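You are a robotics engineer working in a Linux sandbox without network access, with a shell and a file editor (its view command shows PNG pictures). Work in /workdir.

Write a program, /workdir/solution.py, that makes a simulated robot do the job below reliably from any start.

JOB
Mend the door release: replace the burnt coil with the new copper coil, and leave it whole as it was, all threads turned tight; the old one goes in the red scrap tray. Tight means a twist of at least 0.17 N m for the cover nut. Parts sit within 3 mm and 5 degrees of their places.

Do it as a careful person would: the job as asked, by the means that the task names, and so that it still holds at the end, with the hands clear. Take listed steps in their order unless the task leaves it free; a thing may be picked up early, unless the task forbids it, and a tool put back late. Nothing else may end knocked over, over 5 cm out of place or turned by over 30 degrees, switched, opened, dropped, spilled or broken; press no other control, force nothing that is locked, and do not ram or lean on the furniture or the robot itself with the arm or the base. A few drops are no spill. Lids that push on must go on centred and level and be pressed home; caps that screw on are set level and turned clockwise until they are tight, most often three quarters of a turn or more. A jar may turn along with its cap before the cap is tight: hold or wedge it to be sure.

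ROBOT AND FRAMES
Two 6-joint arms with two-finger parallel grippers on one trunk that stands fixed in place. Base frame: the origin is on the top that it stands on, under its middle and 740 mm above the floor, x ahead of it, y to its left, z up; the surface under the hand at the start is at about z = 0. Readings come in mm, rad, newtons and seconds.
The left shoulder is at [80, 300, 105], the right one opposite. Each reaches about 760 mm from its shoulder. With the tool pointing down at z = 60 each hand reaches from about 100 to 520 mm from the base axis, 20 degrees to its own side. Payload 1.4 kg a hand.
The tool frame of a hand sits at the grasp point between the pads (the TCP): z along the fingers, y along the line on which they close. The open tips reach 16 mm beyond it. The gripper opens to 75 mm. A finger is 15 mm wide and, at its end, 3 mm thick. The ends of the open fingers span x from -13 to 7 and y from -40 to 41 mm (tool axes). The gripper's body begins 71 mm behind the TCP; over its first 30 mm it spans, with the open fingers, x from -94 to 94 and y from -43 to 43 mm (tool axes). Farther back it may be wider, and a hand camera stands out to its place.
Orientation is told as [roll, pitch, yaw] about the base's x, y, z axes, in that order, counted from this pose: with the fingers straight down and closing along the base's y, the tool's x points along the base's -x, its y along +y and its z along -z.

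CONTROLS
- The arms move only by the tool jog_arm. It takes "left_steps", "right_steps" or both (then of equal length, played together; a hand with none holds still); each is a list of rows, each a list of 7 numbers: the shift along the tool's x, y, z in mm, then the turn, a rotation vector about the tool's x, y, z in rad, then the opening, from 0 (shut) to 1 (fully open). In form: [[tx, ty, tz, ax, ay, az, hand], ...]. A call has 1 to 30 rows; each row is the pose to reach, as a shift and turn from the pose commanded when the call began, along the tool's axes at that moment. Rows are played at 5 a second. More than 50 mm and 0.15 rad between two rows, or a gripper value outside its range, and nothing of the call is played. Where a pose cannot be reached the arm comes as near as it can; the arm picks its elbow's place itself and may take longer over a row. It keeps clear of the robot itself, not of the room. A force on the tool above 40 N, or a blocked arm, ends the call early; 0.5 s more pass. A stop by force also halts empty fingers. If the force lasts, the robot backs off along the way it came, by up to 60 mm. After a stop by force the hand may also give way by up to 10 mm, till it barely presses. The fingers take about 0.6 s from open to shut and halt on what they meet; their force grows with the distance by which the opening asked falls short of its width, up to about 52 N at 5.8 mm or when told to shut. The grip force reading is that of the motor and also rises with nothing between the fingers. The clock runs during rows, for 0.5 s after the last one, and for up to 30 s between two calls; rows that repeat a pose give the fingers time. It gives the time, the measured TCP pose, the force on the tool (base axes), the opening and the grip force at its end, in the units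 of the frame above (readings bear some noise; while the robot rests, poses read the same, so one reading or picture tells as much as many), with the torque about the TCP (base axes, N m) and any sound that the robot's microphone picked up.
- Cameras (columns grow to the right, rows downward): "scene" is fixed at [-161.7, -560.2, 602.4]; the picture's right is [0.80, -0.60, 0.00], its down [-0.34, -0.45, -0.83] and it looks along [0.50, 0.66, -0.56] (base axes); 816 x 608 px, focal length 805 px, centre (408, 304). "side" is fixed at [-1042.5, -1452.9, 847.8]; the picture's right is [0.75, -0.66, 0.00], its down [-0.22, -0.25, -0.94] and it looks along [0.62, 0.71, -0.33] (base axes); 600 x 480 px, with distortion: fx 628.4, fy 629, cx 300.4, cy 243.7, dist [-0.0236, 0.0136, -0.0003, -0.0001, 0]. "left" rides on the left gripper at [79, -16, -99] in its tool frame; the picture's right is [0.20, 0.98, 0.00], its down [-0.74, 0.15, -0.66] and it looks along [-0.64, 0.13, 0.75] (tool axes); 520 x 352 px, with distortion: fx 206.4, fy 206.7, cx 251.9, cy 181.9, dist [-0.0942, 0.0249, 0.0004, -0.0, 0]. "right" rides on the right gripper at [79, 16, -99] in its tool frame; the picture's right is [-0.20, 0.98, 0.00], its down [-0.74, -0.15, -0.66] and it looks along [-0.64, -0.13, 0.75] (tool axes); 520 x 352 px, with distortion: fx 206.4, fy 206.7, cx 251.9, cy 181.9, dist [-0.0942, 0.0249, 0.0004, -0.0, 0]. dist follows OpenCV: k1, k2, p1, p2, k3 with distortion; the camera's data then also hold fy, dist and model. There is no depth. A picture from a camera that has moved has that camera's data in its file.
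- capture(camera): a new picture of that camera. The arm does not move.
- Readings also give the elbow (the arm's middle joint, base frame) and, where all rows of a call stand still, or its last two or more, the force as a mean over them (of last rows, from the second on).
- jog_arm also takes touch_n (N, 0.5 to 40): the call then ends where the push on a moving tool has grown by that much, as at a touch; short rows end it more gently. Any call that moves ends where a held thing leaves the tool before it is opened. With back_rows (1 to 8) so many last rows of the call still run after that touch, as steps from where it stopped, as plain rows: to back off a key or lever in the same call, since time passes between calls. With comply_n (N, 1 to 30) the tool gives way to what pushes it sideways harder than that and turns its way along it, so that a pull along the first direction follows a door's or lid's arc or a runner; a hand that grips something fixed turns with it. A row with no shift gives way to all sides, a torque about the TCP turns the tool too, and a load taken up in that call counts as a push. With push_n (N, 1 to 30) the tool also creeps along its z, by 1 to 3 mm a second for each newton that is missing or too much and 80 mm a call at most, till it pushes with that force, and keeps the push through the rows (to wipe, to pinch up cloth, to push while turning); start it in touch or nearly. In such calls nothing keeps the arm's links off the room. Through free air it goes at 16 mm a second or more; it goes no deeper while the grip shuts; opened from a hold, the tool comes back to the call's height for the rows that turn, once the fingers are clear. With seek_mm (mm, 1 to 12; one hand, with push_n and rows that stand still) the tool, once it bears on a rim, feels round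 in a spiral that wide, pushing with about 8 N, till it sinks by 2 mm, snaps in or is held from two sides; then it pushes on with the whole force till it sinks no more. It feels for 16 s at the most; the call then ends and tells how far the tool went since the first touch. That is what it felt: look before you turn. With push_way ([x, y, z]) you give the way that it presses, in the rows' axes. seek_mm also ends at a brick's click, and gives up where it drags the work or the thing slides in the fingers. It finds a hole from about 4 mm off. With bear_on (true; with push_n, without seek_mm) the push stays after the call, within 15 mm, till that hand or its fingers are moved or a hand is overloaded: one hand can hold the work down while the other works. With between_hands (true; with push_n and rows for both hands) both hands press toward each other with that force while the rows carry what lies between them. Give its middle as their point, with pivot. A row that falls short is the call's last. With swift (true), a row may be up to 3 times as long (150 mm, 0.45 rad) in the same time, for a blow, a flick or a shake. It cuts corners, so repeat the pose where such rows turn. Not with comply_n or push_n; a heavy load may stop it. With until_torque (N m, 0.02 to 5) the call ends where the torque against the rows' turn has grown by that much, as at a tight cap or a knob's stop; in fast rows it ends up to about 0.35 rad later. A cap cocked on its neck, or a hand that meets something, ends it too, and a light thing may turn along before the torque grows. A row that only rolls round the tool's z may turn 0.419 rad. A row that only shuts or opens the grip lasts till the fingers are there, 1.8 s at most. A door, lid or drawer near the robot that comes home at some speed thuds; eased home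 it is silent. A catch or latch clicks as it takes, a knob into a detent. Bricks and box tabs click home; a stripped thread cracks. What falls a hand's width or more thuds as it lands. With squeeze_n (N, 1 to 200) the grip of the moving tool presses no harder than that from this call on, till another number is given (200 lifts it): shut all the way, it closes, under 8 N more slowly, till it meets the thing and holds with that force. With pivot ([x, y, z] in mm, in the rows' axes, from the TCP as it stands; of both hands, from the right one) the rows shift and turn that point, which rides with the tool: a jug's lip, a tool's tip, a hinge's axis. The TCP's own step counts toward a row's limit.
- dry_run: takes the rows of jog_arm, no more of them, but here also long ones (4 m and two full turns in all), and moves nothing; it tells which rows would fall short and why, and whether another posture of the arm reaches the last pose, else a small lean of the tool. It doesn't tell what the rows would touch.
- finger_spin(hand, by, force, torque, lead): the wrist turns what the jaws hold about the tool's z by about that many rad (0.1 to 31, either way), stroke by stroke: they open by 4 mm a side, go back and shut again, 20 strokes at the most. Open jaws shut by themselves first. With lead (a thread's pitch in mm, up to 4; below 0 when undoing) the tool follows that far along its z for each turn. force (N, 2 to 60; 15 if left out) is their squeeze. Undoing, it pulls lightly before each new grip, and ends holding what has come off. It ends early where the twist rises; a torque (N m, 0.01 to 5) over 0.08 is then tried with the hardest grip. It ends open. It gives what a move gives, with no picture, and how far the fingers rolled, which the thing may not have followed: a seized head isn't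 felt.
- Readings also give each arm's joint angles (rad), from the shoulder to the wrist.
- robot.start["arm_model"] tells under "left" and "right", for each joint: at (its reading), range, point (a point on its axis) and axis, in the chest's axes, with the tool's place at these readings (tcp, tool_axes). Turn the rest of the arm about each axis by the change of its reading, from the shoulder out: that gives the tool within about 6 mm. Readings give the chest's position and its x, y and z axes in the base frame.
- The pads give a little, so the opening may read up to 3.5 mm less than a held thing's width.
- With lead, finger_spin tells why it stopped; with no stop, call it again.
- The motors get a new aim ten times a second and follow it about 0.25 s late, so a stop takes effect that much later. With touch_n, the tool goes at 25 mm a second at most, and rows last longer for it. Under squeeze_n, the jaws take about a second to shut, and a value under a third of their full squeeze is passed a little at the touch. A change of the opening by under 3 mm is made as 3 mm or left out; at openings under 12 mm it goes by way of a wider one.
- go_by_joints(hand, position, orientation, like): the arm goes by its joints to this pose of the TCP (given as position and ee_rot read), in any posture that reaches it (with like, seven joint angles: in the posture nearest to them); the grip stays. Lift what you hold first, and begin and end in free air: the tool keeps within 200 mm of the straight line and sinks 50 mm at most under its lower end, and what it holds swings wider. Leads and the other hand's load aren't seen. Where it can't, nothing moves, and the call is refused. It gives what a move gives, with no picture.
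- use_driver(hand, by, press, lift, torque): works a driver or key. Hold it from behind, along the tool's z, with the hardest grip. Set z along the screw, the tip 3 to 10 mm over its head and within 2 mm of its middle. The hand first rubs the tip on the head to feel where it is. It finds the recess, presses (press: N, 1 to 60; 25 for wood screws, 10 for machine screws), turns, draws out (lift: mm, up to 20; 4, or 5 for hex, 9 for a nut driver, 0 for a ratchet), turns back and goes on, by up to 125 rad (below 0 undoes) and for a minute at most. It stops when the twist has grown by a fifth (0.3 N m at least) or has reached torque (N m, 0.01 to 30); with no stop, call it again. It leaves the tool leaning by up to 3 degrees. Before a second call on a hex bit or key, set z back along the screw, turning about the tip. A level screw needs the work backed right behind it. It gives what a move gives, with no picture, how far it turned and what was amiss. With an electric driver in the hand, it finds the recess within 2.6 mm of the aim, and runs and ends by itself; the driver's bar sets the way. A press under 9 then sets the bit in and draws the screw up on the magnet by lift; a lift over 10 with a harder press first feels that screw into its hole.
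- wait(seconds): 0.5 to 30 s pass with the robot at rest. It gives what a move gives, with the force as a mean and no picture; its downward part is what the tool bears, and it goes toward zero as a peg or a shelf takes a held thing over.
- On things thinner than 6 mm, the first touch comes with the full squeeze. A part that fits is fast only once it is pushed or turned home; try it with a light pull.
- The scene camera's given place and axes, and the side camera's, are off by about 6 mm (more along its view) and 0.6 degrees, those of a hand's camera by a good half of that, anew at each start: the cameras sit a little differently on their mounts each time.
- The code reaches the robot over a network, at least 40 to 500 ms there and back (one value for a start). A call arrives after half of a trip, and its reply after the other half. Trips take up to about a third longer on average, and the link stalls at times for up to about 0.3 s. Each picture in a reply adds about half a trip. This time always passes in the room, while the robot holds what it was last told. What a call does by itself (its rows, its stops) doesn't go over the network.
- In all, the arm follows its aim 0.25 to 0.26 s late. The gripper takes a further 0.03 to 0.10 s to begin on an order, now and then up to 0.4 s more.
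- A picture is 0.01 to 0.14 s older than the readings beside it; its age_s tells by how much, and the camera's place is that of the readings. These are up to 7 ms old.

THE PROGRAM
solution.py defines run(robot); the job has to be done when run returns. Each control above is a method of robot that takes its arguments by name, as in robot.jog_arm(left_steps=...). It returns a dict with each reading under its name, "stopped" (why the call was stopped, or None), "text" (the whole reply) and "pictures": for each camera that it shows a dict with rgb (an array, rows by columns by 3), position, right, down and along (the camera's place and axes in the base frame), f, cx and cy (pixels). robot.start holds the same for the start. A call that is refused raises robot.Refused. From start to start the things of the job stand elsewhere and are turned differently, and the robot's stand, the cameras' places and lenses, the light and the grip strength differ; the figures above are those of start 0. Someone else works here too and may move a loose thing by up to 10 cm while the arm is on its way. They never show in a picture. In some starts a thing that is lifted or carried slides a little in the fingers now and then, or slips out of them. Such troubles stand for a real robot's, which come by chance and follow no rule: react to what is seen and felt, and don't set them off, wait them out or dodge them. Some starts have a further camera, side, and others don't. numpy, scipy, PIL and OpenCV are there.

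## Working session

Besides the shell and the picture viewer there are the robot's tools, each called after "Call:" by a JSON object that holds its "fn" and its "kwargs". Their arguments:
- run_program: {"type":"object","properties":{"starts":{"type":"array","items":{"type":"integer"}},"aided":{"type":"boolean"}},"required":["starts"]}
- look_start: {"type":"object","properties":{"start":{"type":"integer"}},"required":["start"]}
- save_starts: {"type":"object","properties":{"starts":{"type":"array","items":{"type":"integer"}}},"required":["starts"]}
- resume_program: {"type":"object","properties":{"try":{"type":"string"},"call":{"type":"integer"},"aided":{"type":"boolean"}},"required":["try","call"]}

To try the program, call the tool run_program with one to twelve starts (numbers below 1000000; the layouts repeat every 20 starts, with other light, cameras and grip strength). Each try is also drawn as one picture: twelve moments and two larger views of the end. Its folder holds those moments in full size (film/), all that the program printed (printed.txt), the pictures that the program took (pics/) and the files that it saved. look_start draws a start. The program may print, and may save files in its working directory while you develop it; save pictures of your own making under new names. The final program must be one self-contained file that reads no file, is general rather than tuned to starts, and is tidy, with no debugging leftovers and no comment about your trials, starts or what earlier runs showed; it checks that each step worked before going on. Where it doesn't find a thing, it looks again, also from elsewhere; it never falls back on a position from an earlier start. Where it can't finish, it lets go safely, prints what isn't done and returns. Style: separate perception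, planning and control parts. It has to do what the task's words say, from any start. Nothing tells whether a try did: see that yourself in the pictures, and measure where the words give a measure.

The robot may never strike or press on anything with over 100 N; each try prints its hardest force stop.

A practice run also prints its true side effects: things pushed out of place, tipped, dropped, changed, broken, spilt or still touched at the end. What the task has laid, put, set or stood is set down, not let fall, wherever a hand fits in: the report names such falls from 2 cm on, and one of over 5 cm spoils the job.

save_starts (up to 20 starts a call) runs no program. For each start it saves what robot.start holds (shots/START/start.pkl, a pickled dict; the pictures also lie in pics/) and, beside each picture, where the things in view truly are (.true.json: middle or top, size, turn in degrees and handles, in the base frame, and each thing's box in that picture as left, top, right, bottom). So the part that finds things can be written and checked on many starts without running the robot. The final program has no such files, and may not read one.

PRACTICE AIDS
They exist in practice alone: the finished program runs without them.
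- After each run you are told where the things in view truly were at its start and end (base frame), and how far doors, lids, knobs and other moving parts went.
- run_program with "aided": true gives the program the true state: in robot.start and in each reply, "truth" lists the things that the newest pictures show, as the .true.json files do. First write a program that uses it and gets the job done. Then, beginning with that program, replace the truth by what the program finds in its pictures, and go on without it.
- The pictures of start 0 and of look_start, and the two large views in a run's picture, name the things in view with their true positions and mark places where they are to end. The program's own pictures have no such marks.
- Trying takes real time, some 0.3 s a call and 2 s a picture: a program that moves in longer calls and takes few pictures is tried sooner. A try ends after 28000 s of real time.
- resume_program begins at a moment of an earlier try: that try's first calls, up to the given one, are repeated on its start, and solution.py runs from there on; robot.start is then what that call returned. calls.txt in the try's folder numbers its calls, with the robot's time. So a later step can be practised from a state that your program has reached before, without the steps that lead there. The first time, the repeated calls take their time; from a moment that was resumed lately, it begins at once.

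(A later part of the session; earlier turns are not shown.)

```bash
cd /workdir; grep -E "cover nut \[ ?-?[01]\.  ?3[0-9]|^look|at \[" runs/006_start4/printed.txt | cut -c1-130 | head -44; grep -E "cover nut \[ ?-?[0-9]\.  ?3[0-9]" runs/006_start4/printed.txt | tr -s ' ' | cut -d' ' -f4-7,11- | tr '\n' ';'
```

```text
   at [-0.  33.9 79.4] lag [ 10. -27.  17. -24.  -6. -32.] F [ 6.6 -4.9  1.7] M [0.07, -0.02, 0.09] w 41.0 0.0
   at [-0.2 30.7 80.5] lag [  5. -24.  19. -20. -19. -16.] F [ 5.5 -5.1  1.3] M [0.19, -0.02, 0.08] w 41.0 0.1
look [ 1.9 29.9 81.2] [  -0.4   -0.5 -145.5] jump [ 2.1 -0.8  0.7] good 0.82 n 194
look [-0.3 31.7 80. ] [   0.2   -0.1 -144.6] jump [-0.6 -0.4  0.2] good 0.84 n 186
look [-0.5 31.9 79.9] [   0.2   -0.1 -144.5] jump [-0.2 -0.1 -0.1] good 0.89 n 194
    cover nut [ 0. 32. 70.] [23.0, 23.0, 16.0] -90.0 0
   at [ 1.5 32.4 80.7] lag [ -3.  20. -22.  23.  -3.  39.] F [-6.7  6.1  0.3] M [-0.17, -0.06, -0.12] w 22.0 25.6
   at [ 1.8 33.7 79.9] lag [  1. -22.  12. -12. -29.  27.] F [ 5.2 -2.1  1.5] M [0.04, -0.27, -0.13] w 22.0 26.2
look [ 0.2 32.9 80.1] [-0.9 -1.1 59.6] jump [-1.7 -0.8  0.2] good 0.93 n 139
    cover nut [ 0. 32. 71.] [23.0, 23.0, 16.0] 114.0 0
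look [ 0.3 32.9 80.3] [ 0.2 -0.9 59.8] jump [ 0.9 -1.1 -0.1] good 0.94 n 138
    cover nut [ 0. 32. 71.] [23.0, 23.0, 16.0] 114.0 0
   at [-2.3 33.8 80.5] lag [  6.  24. -28.  14.  16. -31.] F [-6.   6.1 -2. ] M [-0.08, 0.06, 0.11] w 41.0 0.0
   at [-0.6 30.8 80.3] lag [  5. -24.  18. -21. -19. -16.] F [ 5.  -4.3  2.8] M [0.15, -0.02, 0.1] w 41.0 0.1
look [ 1.4 33.1 79.4] [  -0.7   -0.8 -145. ] jump [ 1.9  2.3 -0.9] good 0.80 n 185
look [-1.6 30.7 79.6] [   0.2   -0.2 -144.9] jump [-0.8 -0.3 -0.2] good 0.83 n 196
look [-1.7 30.9 80. ] [   0.5   -0.1 -144.8] jump [ 0.  -0.1 -0. ] good 0.83 n 197
    cover nut [ 0. 32. 71.] [23.0, 23.0, 16.0] 115.0 0
   at [ 3.1 31.9 80.9] lag [ -5.  19. -20.  27.   7.  37.] F [-5.   4.9 -0.2] M [-0.1, 0.09, -0.09] w 22.0 25.5
   at [ 1.8 34.7 80.2] lag [  2. -18.   8. -11. -32.  26.] F [ 4.8 -3.   1.5] M [0.04, -0.16, -0.12] w 22.0 26.0
look [ 0.9 34.4 80.4] [-1.2 -1.3 59.9] jump [-0.8 -0.3  0.2] good 0.91 n 133
    cover nut [ 0. 32. 71.] [23.0, 23.0, 16.0] -42.0 0
look [ 1.  34.3 80.7] [ 0.2 -1.3 59.7] jump [ 0.8 -1.5 -0.1] good 0.91 n 136
    cover nut [ 0. 32. 71.] [23.0, 23.0, 16.0] -42.0 0
   at [-1.9 32.6 80.8] lag [  5.  25. -29.  20.  17. -32.] F [-5.6  5.8 -2.1] M [-0.2, 0.0, 0.12] w 41.0 0.0
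   at [ 0.4 30.8 80.4] lag [  8. -26.  19. -18. -17. -21.] F [ 5.7 -4.6  2.1] M [0.16, -0.02, 0.08] w 41.0 0.0
look [ 2.4 33.4 79.7] [  -0.7   -0.8 -144.8] jump [ 2.   2.6 -0.7] good 0.78 n 184
look [-0.9 31.2 80.2] [   0.3   -0.2 -145. ] jump [-1.  -0.3 -0.3] good 0.81 n 192
look [-1.1 31.3 80.3] [   0.4   -0.1 -144.9] jump [-0.1 -0.3 -0. ] good 0.82 n 196
    cover nut [ 0. 32. 71.] [23.0, 23.0, 16.0] -42.0 0
   at [ 2.8 32.5 81.7] lag [ -4.  26. -25.  30.   8.  37.] F [-4.5  4.6  0.1] M [-0.14, 0.09, -0.14] w 22.0 25.5
   at [ 1.5 34.1 80.9] lag [ -1. -20.  13. -17. -32.  19.] F [ 5.4 -3.2  1.8] M [0.13, 0.02, -0.14] w 22.0 25.1
look [ 0.7 34.  80.9] [-0.9 -1.5 60.3] jump [-0.8 -0.1 -0. ] good 0.90 n 134
    cover nut [ 0. 32. 72.] [23.0, 23.0, 16.0] 163.0 0
look [ 0.9 33.9 81.2] [ 0.7 -1.4 59.4] jump [ 0.4 -2.  -0.3] good 0.91 n 135
    cover nut [ 0. 32. 72.] [23.0, 23.0, 16.0] 162.0 0
   at [-1.  31.2 81.8] lag [  4.  16. -15.  11.  -1. -28.] F [-5.4  6.2 -2.2] M [-0.07, -0.07, 0.07] w 41.0 0.1
   at [ 1.1 33.3 80.5] lag [  4. -25.  13. -18. -16. -20.] F [ 5.9 -5.8  3. ] M [0.12, -0.02, 0.08] w 41.0 0.0
look [ 3.4 35.9 79.8] [  -1.    -0.1 -145. ] jump [ 2.4  2.6 -0.7] good 0.76 n 170
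look [-2.1 31.5 79.9] [   0.3    0.1 -144.9] jump [-0.8 -0.5 -0.2] good 0.75 n 191
look [-1.9 30.8 80. ] [   0.5    0.2 -144.9] jump [-0.1 -0.3 -0. ] good 0.80 n 197
    cover nut [ 0. 32. 72.] [23.0, 23.0, 16.0] 163.0 0
   at [ 2.8 31.4 81.1] lag [ -3.  21. -23.  32. -25.  39.] F [-5.1  5.1  0.2] M [-0.01, -0.01, -0.14] w 22.4 25.8
   at [ 2.7 35.6 80.4] lag [  3. -22.  11. -12. -38.  30.] F [ 5.2 -2.   2.3] M [0.09, -0.17, -0.11] w 22.4 25.9
[ 0. 32. 70.] -90.0 0;[ 0. 32. 71.] 114.0 0;[ 0. 32. 71.] 114.0 0;[ 0. 32. 71.] 115.0 0;[ 0. 32. 71.] -42.0 0;[ 0. 32. 71.] -42.0 0;[ 0. 32. 71.] -42.0 0;[ 0. 32. 72.] 163.0 0;[ 0. 32. 72.] 162.0 0;[ 0. 32. 72.] 163.0 0;[ 0. 32. 72.] 6.0 0;[ 0. 32. 72.] 6.0 0;[-1. 32. 72.] [23.0, 0;[-1. 32. 73.] [23.0, 0;[-1. 32. 73.] [23.0, 0;[-1. 32. 73.] [23.0, 0;[-1. 32. 73.] [23.0, 0;[-1. 32. 73.] [23.0, 0;[-1. 32. 73.] [23.0, 0;[-1. 32. 74.] [23.0, 0;[ 0. 32. 74.] -102.0 0;[-1. 32. 74.] [23.0, 0;[-1. 32. 74.] [23.0, 0;[-1. 32. 75.] [23.0, 0;
```

```bash
cd /workdir; ls; ls dev runs; wc -l dev/*.py; cat solution.py
```

```text
dev
pics
runs
shots
solution.py
start0
dev:
D.pkl
D2.pkl
F.pkl
__pycache__
a.png
armdev.py
b.png
ba.py
c.png
dev2.py
geo1.pkl
geo2.pkl
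kin.py
kin1.pkl
model.py
sheet.py
sheet0.png
sheet1.png
t1.py
t10.py
t11.py
t2.py
t3.py
t4.py
t5.py
t6.py
t7.py
t8.py
t9.py
vis.py

runs:
002_start0
003_start4
004_start1
004_start11
004_start14
004_start24
004_start3
004_start4
004_start5
004_start7
005_start4
006_start4
   44 dev/armdev.py
   28 dev/ba.py
   63 dev/dev2.py
   37 dev/kin.py
   44 dev/model.py
   10 dev/sheet.py
   16 dev/t1.py
   17 dev/t10.py
   13 dev/t11.py
    7 dev/t2.py
   16 dev/t3.py
   18 dev/t4.py
   14 dev/t5.py
   25 dev/t6.py
   11 dev/t7.py
   12 dev/t8.py
   41 dev/t9.py
  167 dev/vis.py
  583 total
import sys; sys.path.insert(0,'/workdir/dev')
from dev2 import *
def turn(L,p,a,b,dz=0,g=None,**kw):
    n=int(np.ceil(abs(b-a)/110))
    for i in range(1,n+1):
        L.move(TR([p[0],p[1],p[2]+dz*i/n],a+(b-a)*i/n),g,hold=0 if i<n else 2,**kw)
        print('   at',np.round(L.true()[:3,3],1),'lag',np.round((L.qc-L.q)*1000),'F',L.F,'M',L.d['left_ft_torque'],'w',L.w,L.d['left_grasp_force'])
def run(robot):
  try:
    L,=restore(robot,'/workdir/runs/005_start4/c1.pkl')
    z=80
    turn(L,[0,32,z],-30,-145); L.look()
    for i in range(8):
        L.move(TR([0,32,z],-145)); L.look()
        L.rows([L.C]*6,0.0,squeeze_n=25); L.look(); L.show('cover nut')
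        turn(L,[0,32,z],-145,60,1.0); z0=L.look()[2,3]; L.show('cover nut')
        L.move(TR([0,32,z0+8],60)); z1=L.look()[2,3]; L.show('cover nut')
        if z1-z0>4: break
        L.move(TR([0,32,z0],60))
        L.rows([L.C]*3,0.55); z=z0
        turn(L,[0,32,z],60,-145); L.look()
    L.move(TR([0,32,105],60)); L.look(); L.show('cover nut')
    checkpoint('c2',L)
  finally: save()
```

```bash
cd /workdir; cat dev/kin.py dev/armdev.py dev/dev2.py
```

```text
import numpy as np
from scipy.spatial.transform import Rotation as Rot
R0=np.diag([-1.,1,-1])
def rpy(r): return Rot.from_euler('xyz',r).as_matrix()@R0
def rv(v):
    v=np.asarray(v,float); a=np.linalg.norm(v)
    K=np.array([[0,-v[2],v[1]],[v[2],0,-v[0]],[-v[1],v[0],0]])
    if a<1e-9: return np.eye(3)+K
    return np.eye(3)+np.sin(a)/a*K+(1-np.cos(a))/a**2*K@K
def logr(R): return Rot.from_matrix(R).as_rotvec()
def pose(p,R):
    T=np.eye(4); T[:3,:3]=R; T[:3,3]=p; return T
J6=[0,1,3,4,5,6]
class Kin:
    def __init__(s,m,chest=(0,0,105)):
        s.at=np.array(m['at'])[J6]; s.rng=np.array(m['range'])[J6]
        s.pt=np.array(m['point'])[J6]+chest; ax=np.array(m['axis'])[J6]; s.ax=ax/np.linalg.norm(ax,axis=1)[:,None]
        U,_,V=np.linalg.svd(np.array(m['tool_axes']).T)
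        s.T0=pose(np.array(m['tcp'])+chest,U@V)
    def fk(s,q,jac=False):
        R=np.eye(3); t=np.zeros(3); A=[];P=[]
        for i in range(6):
            A.append(R@s.ax[i]); P.append(R@s.pt[i]+t)
            Ri=rv(s.ax[i]*(q[i]-s.at[i])); t=t+R@(s.pt[i]-Ri@s.pt[i]); R=R@Ri
        T=pose(t,R)@s.T0
        if not jac: return T
        A=np.array(A);P=np.array(P)
        return T,np.vstack([np.cross(A,T[:3,3]-P).T,A.T])
    def ik(s,T,q):
        q=np.array(q,float)
        for _ in range(60):
            F,J=s.fk(q,True)
            e=np.r_[T[:3,3]-F[:3,3],logr(T[:3,:3]@F[:3,:3].T)]
            if np.abs(e[:3]).max()<1e-3 and np.abs(e[3:]).max()<1e-5: return q
            dq=np.linalg.solve(J,e); q+=dq*min(1,0.3/np.abs(dq).max())
        return None
    def margin(s,q): return np.minimum(q-s.rng[:,0],s.rng[:,1]-q)
import numpy as np, pickle
from kin import *
np.set_printoptions(precision=4,suppress=True,linewidth=200)
LOG=[]
def TR(p,yaw=0,tilt=0,roll=0):
    """yaw deg; tilt: about tool y"""
    return pose(p,rpy([0,0,np.radians(yaw)])@rv([0,np.radians(tilt),0])@rv([np.radians(roll),0,0]))
class Arm:
    def __init__(s,robot,side,model=None):
        s.r=robot; s.side=side; s.K=Kin((model or robot.start['arm_model'])[side]); s.upd(robot.start); s.C=s.T.copy(); s.qc=s.q.copy(); s.g=s.w/75
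    def upd(s,d):
        s.d=d; s.T=pose(d[s.side+'_position'],rpy(d[s.side+'_ee_rot'])); s.qr=np.array(d[s.side+'_joint angles'])[J6]
        s.q=s.K.ik(s.T,s.qr); s.w=d[s.side+'_grip_width']; s.F=np.array(d[s.side+'_contact_force'])
    def rows(s,Ts,g,quiet=False,**kw):
        rows=[]
        for T in Ts:
            D=np.linalg.inv(s.C)@T
            rows.append([float(x) for x in [*D[:3,3],*logr(D[:3,:3]),g]])
        d=s.r.jog_arm(**{s.side+'_steps':rows},**kw)
        s.C=Ts[-1].copy(); s.qc=s.K.ik(s.C,s.qc); s.g=g; s.upd(d)
        extra=[l for l in d['text'].split('\n') if not l.startswith(('left_','right_','chest','time_s','left joints','right joints'))]
        if not quiet or extra: print(s.side,'t',d['time_s'],'cmd',np.round(s.C[:3,3],1),'err',np.round(s.T[:3,3]-s.C[:3,3],1),'dq',np.round(s.q-s.qc,3),'F',s.F,'w',s.w,d['stopped'],extra)
        LOG.append(('go',s.side,s.C.copy(),s.qc.copy(),s.q.copy(),d,kw))
        return d
    def go(s,T,g=None,step=25,hold=1,**kw):
        g=s.g if g is None else g
        dp=T[:3,3]-s.C[:3,3]; dr=logr(s.C[:3,:3].T@T[:3,:3])
        n=int(max(1,np.ceil(np.linalg.norm(dp)/step),np.ceil(np.linalg.norm(dr)/0.14)))
        Ts=[pose(s.C[:3,3]+dp*i/n,s.C[:3,:3]@rv(dr*i/n)) for i in range(1,n+1)]
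        q=s.qc
        for X in Ts:
            q=s.K.ik(X,q)
            if q is None or s.K.margin(q).min()<0.005:
                print('UNREACHABLE',T[:3,3],None if q is None else s.K.margin(q)); return None
        return s.rows(Ts+[Ts[-1]]*hold,g,**kw)
    def cap(s,n=None,tag=''):
        n=n or s.side
        d=s.r.capture(camera=n); LOG.append(('cap',n,s.T.copy(),s.q.copy(),s.w,tag,d)); return d
def save(): pickle.dump(LOG,open('log.pkl','wb'))
def truth(d):
    T={}
    for t in d['truth']:
        if 'centre' in t: T.setdefault(t['name'],[]).append(t)
    return T
import pickle
from armdev import *
from model import *
F_,X_=pickle.load(open('/workdir/dev/F.pkl','rb'))
DD=pickle.load(open('/workdir/dev/D2.pkl','rb'))[0]
for k in ('jz','pz','hz','hz2','nz0','nz1','cz'): DD[k]+=0.78
WALL=world(DD); WALL[1]=box(DD['bx0'],DD['bx1'],DD['by0'],DD['by1'],0,8.78,BOARD,step=6)
STATIC=WALL[:-5]; COVER=WALL[-5:-4]; NUTB=WALL[-4:-2]; NUTA=WALL[-2:]
BACK=[box(-900,900,-900,900,60,61,(200,200,200),trust=0,step=5000),box(-200,-199,-900,900,-900,900,(200,200,200),trust=0,step=5000)]
LAG=np.array([.005,.023,.021,.022,.02,.019]); BIAS=np.array([.002,-.002,-.003,0,-.001,0])
class Hand(Arm):
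    def __init__(s,robot,side,c,model=None):
        super().__init__(robot,side,model); s.X=X_[side].copy(); s.dq=np.zeros(6); s.W=shift(c[0],c[1]); s.parts=WALL; s.sg=np.zeros(6); s.extra=[]
    def __getstate__(s): return {k:v for k,v in s.__dict__.items() if k not in('r','d','v','info')}
    def true(s): return inv(s.W)@s.K.fk(s.q+s.dq)
    def calib(s):
        v=View(s.cap(tag='calib')['pictures'][s.side]); T0=inv(X_[s.side])
        T,C,info=fit(v,fingers(F_,s.w),T0,np.diag([3,3,3,.003,.003,.003])**2,[(BACK,T0)],-T0[:3,2],(10,8,6,4,3,2),min_contrast=.5)
        s.X=inv(T); print('mount',np.round(untwist(X_[s.side]@T),2),round(info['good'],2))
    def look(s,first=False,tag='look',say=True):
        d=s.cap(tag=tag); v=View(d['pictures'][s.side]); T0=inv(s.true()@s.X); up=T0[:3,2]; oth=[(grip(s.w),inv(s.X))]+[(p,inv(s.X)@G) for p,G in s.extra]; T=T0
        if first: T,sc=coarse(v,s.parts,T0,oth,up,.15)
        T,C,info=fit(v,s.parts,T,np.diag([15,15,15,.08,.08,.08])**2,oth,up,(8,5,3,2))
        tool=inv(T)@inv(s.X); old=s.true(); s.dq=s.K.ik(s.W@tool,s.q)-s.q; s.v=v; s.info=info; s.truth=truth(d)
        LOG.append(('pose',len(LOG)-1,T,s.X,s.w))
        if say: print('look',np.round(tool[:3,3],1),np.round(np.degrees(Rot.from_matrix(tool[:3,:3]@R0).as_euler('xyz')),1),'jump',np.round(tool[:3,3]-old[:3,3],1),'good %.2f n %d'%(info['good'],info['n']))
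        return tool
    def move(s,G,g=None,step=20,hold=2,comp=1.0,**kw):
        """G: true tool pose in release frame"""
        g=s.g if g is None else g; A=s.true()
        dp=G[:3,3]-A[:3,3]; dr=logr(A[:3,:3].T@G[:3,:3])
        n=int(max(1,np.ceil(np.linalg.norm(dp)/step),np.ceil(np.linalg.norm(dr)/0.085)))
        q=s.q+s.dq; Q=[s.q]
        for i in range(1,n+1):
            q=s.K.ik(s.W@pose(A[:3,3]+dp*i/n,A[:3,:3]@rv(dr*i/n)),q)
            if q is None or s.K.margin(q-s.dq).min()<0.028: raise RuntimeError('unreachable %s %s'%(G[:3,3],None if q is None else s.K.margin(q-s.dq)))
            Q.append(q-s.dq)
        Ts=[]; ref=Q[0].copy(); sg=np.zeros(6)
        for q in Q[1:]:
            d=q-ref; m=np.abs(d)>0.002; sg[m]=np.sign(d[m]); ref[m]=q[m]
            Ts.append(s.K.fk(q+BIAS+comp*LAG*sg))
        Ts=Ts+[Ts[-1]]*hold
        full=[]; P=s.C
        for T in Ts:
            D=untwist(inv(P)@T); k=int(np.ceil(max(np.linalg.norm(D[:3])/48,np.linalg.norm(D[3:])/.145,1e-6)))
            full+=[P@twist(D*i/k) for i in range(1,k+1)]; P=T
        for i in range(0,len(full),30): d=s.rows(full[i:i+30],g,quiet=True,**kw)
        return d
    def call(s,name,**kw):
        d=getattr(s.r,name)(**kw); s.upd(d); LOG.append(('call',name,kw,d))
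        print(name,kw,'->',[l for l in d['text'].split('\n') if not l.startswith(('left_','right_','chest','left joints','right joints'))],'F',s.F,'w',s.w,'true',np.round(s.true()[:3,3],1))
        return d
    def resync(s):
        s.call('go_by_joints',hand=s.side,position=s.d[s.side+'_position'],orientation=s.d[s.side+'_ee_rot'],like=s.d[s.side+'_joint angles']) if 0 else None
    def show(s,*names):
        for n in names:
            for t in s.truth.get(n,[]): print('   ',n,np.array(t['centre'])-s.W[:3,3],t['size'],t['yaw'],t['tilt'])
def checkpoint(name,*hands):
    pickle.dump(hands,open(name+'.pkl','wb')); print('CHECKPOINT',name,'after call',sum(e[0] in('go','cap','call') for e in LOG))
def restore(robot,path):
    hs=pickle.load(open(path,'rb'))
    for h in hs: h.r=robot
    return hs
```

```bash
cd /workdir; cat dev/vis.py dev/model.py dev/ba.py
```

```text
import numpy as np, cv2
from kin import *
def inv(T):
    return pose(-T[:3,:3].T@T[:3,3],T[:3,:3].T)
def apply(T,P): return P@T[:3,:3].T+T[:3,3]
def twist(x): return pose(x[:3],rv(x[3:]))
def untwist(T): return np.r_[T[:3,3],logr(T[:3,:3])]
def shift(x=0,y=0,z=0): return pose([x,y,z],np.eye(3))

class Solid:
    """convex loft between two outlines"""
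    def __init__(s,outline,z0,z1,colour,frame=None,round_=False,step=2.5,trust=1.0,counts=None,top=None):
        F=np.eye(4) if frame is None else frame
        n=len(outline); lo=np.c_[np.asarray(outline,float),np.full(n,z0)]; hi=np.c_[np.asarray(outline if top is None else top,float),np.full(n,z1)]
        side=np.cross(np.roll(lo,-1,0)-lo,hi-lo); side/=np.linalg.norm(side,axis=1)[:,None]
        N=np.vstack([side,[0,0,1],[0,0,-1]]); d=np.r_[(side*lo).sum(1),z1,-z0]
        E=[]
        for i in range(n):
            E.append((hi[i],hi[(i+1)%n],i,n,False)); E.append((lo[i],lo[(i+1)%n],i,n+1,False))
            E.append((lo[i],hi[i],i,(i-1)%n,round_))
        P=[];Tn=[];fa=[];fb=[];sm=[];sp=[]; s.counts=[]
        for k,(p,q,i,j,r) in enumerate(E):
            p=np.array(p);q=np.array(q);l=np.linalg.norm(q-p); m=max(1,int(round(l/step))) if counts is None else counts[k]
            s.counts.append(m)
            u=(np.arange(m)+.5)/m
            P.append(p+u[:,None]*(q-p)); Tn+= [(q-p)/l]*m; fa+=[i]*m; fb+=[j]*m; sm+=[r]*m; sp+=[l/m]*m
        s.N=N@F[:3,:3].T; s.d=d+s.N@F[:3,3]
        s.P=apply(F,np.vstack(P)); s.Tn=np.array(Tn)@F[:3,:3].T; s.fa=np.array(fa); s.fb=np.array(fb); s.smooth=np.array(sm); s.spacing=np.array(sp)
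        s.colour=np.array(colour,float); s.trust=trust
        V=apply(F,np.vstack([lo,hi])); s.V=V
        s.mid=(V.min(0)+V.max(0))/2; s.radius=np.linalg.norm(V-s.mid,axis=1).max()
    def hit(s,o,D):
        den=D@s.N.T; num=s.d-s.N@o
        with np.errstate(divide='ignore',invalid='ignore'): t=num/den
        tin=np.where(den<0,t,-np.inf); face=tin.argmax(1); t0=tin.max(1)
        t1=np.where(den>0,t,np.inf).min(1)
        return np.where((t0<t1)&(t0>0),t0,np.inf),face
def rect(x0,x1,y0,y1):
    x0,x1=sorted((x0,x1)); y0,y1=sorted((y0,y1))
    return [[x0,y0],[x1,y0],[x1,y1],[x0,y1]]
def box(x0,x1,y0,y1,z0,z1,colour,**kw):
    x0,x1=sorted((x0,x1)); y0,y1=sorted((y0,y1))
    return Solid([[x0,y0],[x1,y0],[x1,y1],[x0,y1]],z0,z1,colour,**kw)
def cyl(x,y,r,z0,z1,colour,n=24,**kw):
    a=np.arange(n)*2*np.pi/n; r=r*2/(1+np.cos(np.pi/n))
    return Solid(np.c_[x+r*np.cos(a),y+r*np.sin(a)],z0,z1,colour,round_=True,**kw)

class View:
    def __init__(s,pic):
        s.rgb=pic['rgb']; s.img=s.rgb.astype(np.float32); s.h,s.w=s.rgb.shape[:2]
        s.f=np.array([pic['f'],pic.get('fy',pic['f'])]); s.c=np.array([pic['cx'],pic['cy']])-0.5
        s.dist=np.array(pic.get('dist',np.zeros(5)),float)
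        U,_,V=np.linalg.svd(np.array([pic['right'],pic['down'],pic['along']]).T)
        s.read=pose(pic['position'],U@V)
    def pix(s,X):
        z=np.maximum(X[...,2:],1e-3); n=X[...,:2]/z; r2=np.minimum((n**2).sum(-1,keepdims=True),9); k1,k2,p1,p2,k3=s.dist
        x,y=n[...,:1],n[...,1:]
        m=n*(1+r2*(k1+r2*(k2+r2*k3)))+np.concatenate([2*p1*x*y+p2*(r2+2*x*x),p1*(r2+2*y*y)+2*p2*x*y],-1)
        return m*s.f+s.c
    def rays(s,uv):
        K=np.array([[s.f[0],0,s.c[0]],[0,s.f[1],s.c[1]],[0,0,1]])
        n=cv2.undistortPointsIter(np.asarray(uv,float).reshape(-1,1,2),K,s.dist,None,None,(3,30,1e-9))[:,0]
        D=np.c_[n,np.ones(len(n))]; return D/np.linalg.norm(D,axis=1)[:,None]
    def sample(s,uv,img=None):
        uv=uv.astype(np.float32)
        return cv2.remap(s.img if img is None else img,uv[...,0],uv[...,1],cv2.INTER_LINEAR,borderMode=cv2.BORDER_REPLICATE)

def cast(scene,D,up):
    """scene: list of (solids, T_cam_part). returns depth, colour, normal, trust of the first hit"""
    n=len(D); depth=np.full(n,np.inf); col=np.zeros((n,3)); nor=np.zeros((n,3)); trust=np.zeros(n)
    for solids,T in scene:
        R=T[:3,:3]; o=-R.T@T[:3,3]; Dl=D@R
        for so in solids:
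            v=so.mid-o; along=Dl@v
            idx=np.nonzero((v@v-along**2<so.radius**2)&(along>-so.radius))[0]
            if not len(idx): continue
            t,f=so.hit(o,Dl[idx]); m=t<depth[idx]; i=idx[m]
            depth[i]=t[m]; col[i]=so.colour; nor[i]=so.N[f[m]]@R.T; trust[i]=so.trust
    col*= (0.68+0.32*np.clip(nor@up,-.5,1))[:,None]
    return depth,col,nor,trust

class Edges: pass
def edges(view,solids,T,others,up,min_contrast=0.18):
    o=-T[:3,:3].T@T[:3,3]
    P=[];Tn=[];sp=[];ids=[];tr=[]
    for k,so in enumerate(solids):
        if so.trust<=0: continue
        front=so.N@o>so.d; a=front[so.fa]; b=front[so.fb]
        m=np.nonzero(np.where(so.smooth,a^b,a|b))[0]
        P.append(so.P[m]);Tn.append(so.Tn[m]);sp.append(so.spacing[m]); ids.append(np.c_[np.full(len(m),k),m]); tr.append(np.full(len(m),so.trust))
    P=np.vstack(P);Tn=np.vstack(Tn);sp=np.concatenate(sp);ids=np.vstack(ids); tr=np.concatenate(tr)
    X=apply(T,P); uv=view.pix(X)
    m=(X[:,2]>15)&(uv[:,0]>3)&(uv[:,0]<view.w-4)&(uv[:,1]>3)&(uv[:,1]<view.h-4)
    P,Tn,sp,ids,X,uv,tr=[v[m] for v in (P,Tn,sp,ids,X,uv,tr)]
    e=Edges()
    if len(P)==0:
        e.P=P; return e
    t=(view.pix(X+0.1*Tn@T[:3,:3].T)-uv)*10; ln=np.linalg.norm(t,axis=1)+1e-9; t/=ln[:,None]; nrm=np.c_[-t[:,1],t[:,0]]
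    dist=np.linalg.norm(X,axis=1); n=len(P)
    D=np.vstack([X/dist[:,None],view.rays(uv+1.3*nrm),view.rays(uv-1.3*nrm)])
    depth,col,nor,trust=cast([(solids,T)]+others,D,up)
    ca,cb=col[n:2*n],col[2*n:]
    diff=(ca-cb)/((ca+cb).mean(1,keepdims=True)/2+10); con=np.linalg.norm(diff,axis=1)/np.sqrt(3)
    m=(depth[:n]>dist-0.7)&(con>min_contrast)&(trust[n:2*n]>=0)&(trust[2*n:]>=0)&np.isfinite(depth[n:2*n])&np.isfinite(depth[2*n:])
    e.P=P[m]; e.uv=uv[m]; e.n=nrm[m]; e.t=t[m]; e.ids=ids[m]; e.mix=diff[m]/np.abs(diff[m]).sum(1,keepdims=True); e.con=con[m]
    e.w=np.minimum(1,sp[m]*ln[m]/3)*tr[m]*np.clip(con[m]/0.6,0.3,1)
    return e
def find(view,e,reach,k=3):
    s=np.arange(-reach-1.5,reach+1.51,0.5)
    base=e.uv[:,None]+s[None,:,None]*e.n[:,None]
    prof=sum(view.sample(base+a*e.t[:,None]) for a in (-1,0,1))/3
    sig=(prof*e.mix[:,None]).sum(2); lum=prof.mean(2)
    g=sig[:,3:]-sig[:,:-3]; s=(s[3:]+s[:-3])/2
    strength=g/((lum[:,3:]+lum[:,:-3])/2+10)
    peak=(g[:,1:-1]>=g[:,:-2])&(g[:,1:-1]>g[:,2:])
    val=np.where(peak,strength[:,1:-1]/e.con[:,None],0)
    top=np.argsort(-val,1)[:,:k]; r=np.arange(len(g))[:,None]
    a,b,c=g[r,top],g[r,top+1],g[r,top+2]
    off=s[top+1]+0.5*np.clip(0.5*(a-c)/np.minimum(a-2*b+c,-1e-6),-.5,.5)
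    q=np.clip((val[r,top]-0.08)/0.22,0,1)
    return off,q
def jac(view,T,P,n):
    X=apply(T,P); uv=view.pix(X)
    G=np.stack([((view.pix(X+0.05*T[:3,i])-uv)*n).sum(1)*20 for i in range(3)],1)
    return uv,np.c_[G,np.cross(P,G)]
def fit(view,solids,T0,cov,others,up,reaches=(6,3,2),T=None,move=False,min_contrast=0.18):
    """pose of part in camera. cov: prior on the twist about T0 in the part's frame"""
    T=T0.copy() if T is None else T.copy(); W=np.linalg.inv(cov); H=W; info=None
    for reach in reaches:
        e=edges(view,solids,T,others,up,min_contrast)
        if len(e.P)<6: return T,cov,dict(n=0,good=0,rms=9,e=e)
        off,q=find(view,e,reach); r0=np.arange(len(off))
        for scale in np.geomspace(reach*0.7,max(0.6,reach*0.2),5):
            uv,J=jac(view,T,e.P,e.n)
            res=off-((uv-e.uv)*e.n).sum(1)[:,None]
            wt=q/(1+(res/scale)**2)**2; b=wt.argmax(1); res=res[r0,b]; w=wt[r0,b]*e.w/max(scale,0.6)**2
            H=J.T@(J*w[:,None])+W
            T=T@twist(np.linalg.solve(H,J.T@(w*res)-W@untwist(inv(T0)@T)))
        ok=(np.abs(res)<1.0)*q[r0,b]
        info=dict(n=e.w.sum(),good=(ok*e.w).sum()/e.w.sum(),rms=np.sqrt((w*res**2).sum()/(w.sum()+1e-9)),e=e,res=res,w=w,ok=ok,obs=uv+res[:,None]*e.n)
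    return T,np.linalg.inv(H),info
def gradmaps(view,sigma):
    b=cv2.GaussianBlur(view.img,(0,0),sigma); lum=b.mean(2,keepdims=True)+10
    return cv2.Sobel(b,cv2.CV_32F,1,0)/8/lum*sigma*2.5,cv2.Sobel(b,cv2.CV_32F,0,1)/8/lum*sigma*2.5
def score(view,e,uv,maps):
    """uv: (H,n,2)"""
    gx=view.sample(uv,maps[0]); gy=view.sample(uv,maps[1])
    g=((gx*e.n[:,:1]+gy*e.n[:,1:])*e.mix).sum(-1); a=((gx*e.t[:,:1]+gy*e.t[:,1:])*e.mix).sum(-1)
    return (np.clip((g-np.abs(a))/e.con/0.6,0,1)*e.w).sum(-1)/e.w.sum()
def coarse(view,solids,T,others,up,span=0.12,roll=0.09):
    e=edges(view,solids,T,others,up); maps=gradmaps(view,2.0); X=apply(T,e.P)
    g=np.arange(-span,span+1e-6,0.012); best=(-1,None)
    for c in np.arange(-roll,roll+1e-6,0.022):
        Rs=Rot.from_rotvec([[a,b,c] for a in g for b in g]).as_matrix()
        sc=score(view,e,view.pix(X@Rs.transpose(0,2,1)),maps); i=sc.argmax()
        if sc[i]>best[0]: best=(sc[i],Rs[i])
    return pose([0,0,0],best[1])@T,best[0]
def draw(view,infos,k=3,crop=None,gain=1.25):
    im=cv2.resize((view.img*gain).clip(0,255).astype(np.uint8)[:,:,::-1],None,fx=k,fy=k,interpolation=cv2.INTER_CUBIC)
    for info in infos:
        e=info['e']
        if not len(e.P): continue
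        ok=info.get('ok',np.ones(len(e.P)))
        for uv,o in zip(e.uv,ok):
            cv2.circle(im,tuple(int(v) for v in np.round(((uv+.5)*k-.5)*16)),16,(0,255,0) if o>.3 else (0,0,255),-1,cv2.LINE_AA,4)
    if crop: im=im[crop[1]*k:crop[3]*k,crop[0]*k:crop[2]*k]
    return im
from vis import *
BOARD=(200,195,180); MAT=(70,115,85); JIG=(62,62,70); STEEL=(140,140,132); BRASS=(170,135,45); CREAM=(205,196,172); BLACK=(58,56,56)
DIM=dict(bx0=-115,bx1=155,by0=-360,by1=340, jx0=27.5,jx1=35.5,jz=16,jy0=-123.5,jy1=-95,jy2=34,jy3=63.5,jyi0=-115.5,jyi1=55.5,jxi=8,
  px=27,py0=-115,py1=55,pz=20, hy0=-115,hy1=-108,hy2=-63,hy3=-57,hx=5.5,hz=48,hz2=48.5,hx0=-27,hx1=27,hy4=-115,hy5=-57,kx0=-25,kz=45,
  nr=11.5,nz0=68,nz1=78,nr2=7,cx=27,cy=54,cz=62)
def world(D,ref=None):
    globals().update(D); S=[]
    def B(*a,**k):
        if ref: k['counts']=ref[len(S)].counts
        S.append(box(*a,**k))
    def C(*a,**k):
        if ref: k['counts']=ref[len(S)].counts
        S.append(cyl(*a,**k))
    B(bx0-60,bx1+25,by0-60,by1+60,-5,0,MAT,trust=0,step=500)
    B(bx0,bx1,by0,by1,0,8,BOARD,step=6)
    for s in (-1,1):
        B(s*jx0,s*jx1,jy0,jy1,8,jz,JIG); B(s*jx0,s*jx1,jy2,jy3,8,jz,JIG)
        B(s*jxi,s*jx0,jy0,jyi0,8,jz,JIG); B(s*jxi,s*jx0,jyi1,jy3,8,jz,JIG)
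    B(-px,px,py0,py1,8,pz,STEEL,trust=.6)
    B(hx0,hx,hy0,hy1,20,hz,STEEL,trust=.6); B(hx0,hx,hy2,hy3,20,hz,STEEL,trust=.6); B(hx,hx1,hy4,hy5,20,hz2,STEEL,trust=.6)
    B(kx0,kx0+8,hy1,hy2,20,kz,BRASS,trust=-1)
    B(kx0+8,hx,hy1,hy2,20,kz-2,BRASS,trust=-1)
    B(-cx,cx,-cy,cy,20,cz,CREAM,trust=.6)
    for y in (-32,32):
        C(0,y,nr,nz0,nz1,BLACK); C(0,y,nr2,62,nz0,BLACK)
    return S
def grip(w):
    S=[]
    for s in (-1,1):
        F=pose([0,0,0],np.array([[0,0,1],[s,0,0],[0,s,0.]]))
        o=np.array([[w/2-3,20],[w/2-3,-72],[w/2+34,-72],[w/2+34,-40],[w/2+8,20]]); o[:,1]*=s
        if s<0: o=o[::-1]
        S.append(Solid(o,-22,22,BLACK,frame=F,trust=-1,step=500))
    S.append(box(-94,40,-90,90,-110,-66,BLACK,trust=-1,step=500))
    return S
FD=dict(zt=16,a0=6,b0=-5,t0=2.8,z1=0,a1=6,b1=-19,t1=4.5,z2=-10,a2=6,b2=-28,t2=7.5,z3=-45,a3=6,b3=-60,t3=21.5,e0=0,e1=0.1,e2=0.6,e3=2.5)
def fingers(F,w,ref=None,trust=1):
    S=[]; g=lambda k:F[k]
    for s in (-1,1):
        def sec(i): return rect(g('b%d'%i),g('a%d'%i),s*(w/2+g('e%d'%i)),s*(w/2+g('t%d'%i)))
        for lo,hi,z0,z1,tr in ((1,0,F['z1'],F['zt'],trust),(2,1,F['z2'],F['z1'],trust),(3,2,F['z3'],F['z2'],0.5*trust if trust>0 else trust)):
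            S.append(Solid(sec(lo),z0,z1,(50,50,50),top=sec(hi),step=1.5,trust=tr,counts=ref[len(S)].counts if ref else None))
        S.append(box(-80,9,s*(w/2-1),s*(w/2+30),-75,-40,(50,50,50),trust=-1,step=500))
    return S
from vis import *
def bundle(build,D,free,frames,iters=4,intr=False,verbose=True,prior=3.0,reaches=(3,2),min_contrast=0.18):
    """frames: list of [view,T,others,cov(optional)]"""
    D=dict(D)
    for it in range(iters):
        S=build(D); alt=[build({**D,k:D[k]+0.05},S) for k in free]
        n=len(free)+(3 if intr else 0)
        H=np.eye(n)/prior**2; b=np.zeros(n); st=[]
        for fr in frames:
            v,T,oth=fr[:3]; cov=fr[3] if len(fr)>3 else np.diag([15,15,15,.08,.08,.08])**2
            T0=fr[4] if len(fr)>4 else T
            up=fr[5] if len(fr)>5 else T[:3,2]
            T,C,info=fit(v,S,T0,cov,oth,up,reaches,T=T,min_contrast=min_contrast); fr[1]=T; e=info['e']
            if info['n']==0: continue
            uv,J=jac(v,T,e.P,e.n); cols=[]
            for A in alt:
                P=np.array([A[k].P[i] for k,i in e.ids]); cols.append(((v.pix(apply(T,P))-uv)*e.n).sum(1)*20)
            if intr: cols+=[e.n[:,0],e.n[:,1],((uv-v.c)*e.n).sum(1)/v.f[0]]
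            G=np.array(cols).T; w=info['w']; r=((info['obs']-uv)*e.n).sum(1)
            Hp=np.linalg.inv(J.T@(J*w[:,None])+np.linalg.inv(cov)); X=G.T@(J*w[:,None])
            H+=G.T@(G*w[:,None])-X@Hp@X.T; b+=G.T@(w*r); st.append((info['good'],info['rms']))
        d=np.linalg.solve(H,b); sd=np.sqrt(np.diag(np.linalg.inv(H)))
        for k,x in zip(free,d): D[k]+=x
        if intr:
            for fr in frames: fr[0].c=fr[0].c+d[-3:-1]; fr[0].f=fr[0].f+d[-1]
        if verbose: print(it,np.mean(st,0).round(3).tolist(), (frames[0][0].c.round(2).tolist(),frames[0][0].f.round(2).tolist()) if intr else '')
    print(', '.join('%s=%.2f(%.2f)'%(k,D[k],s) for k,s in zip(free,sd)))
    return D
```

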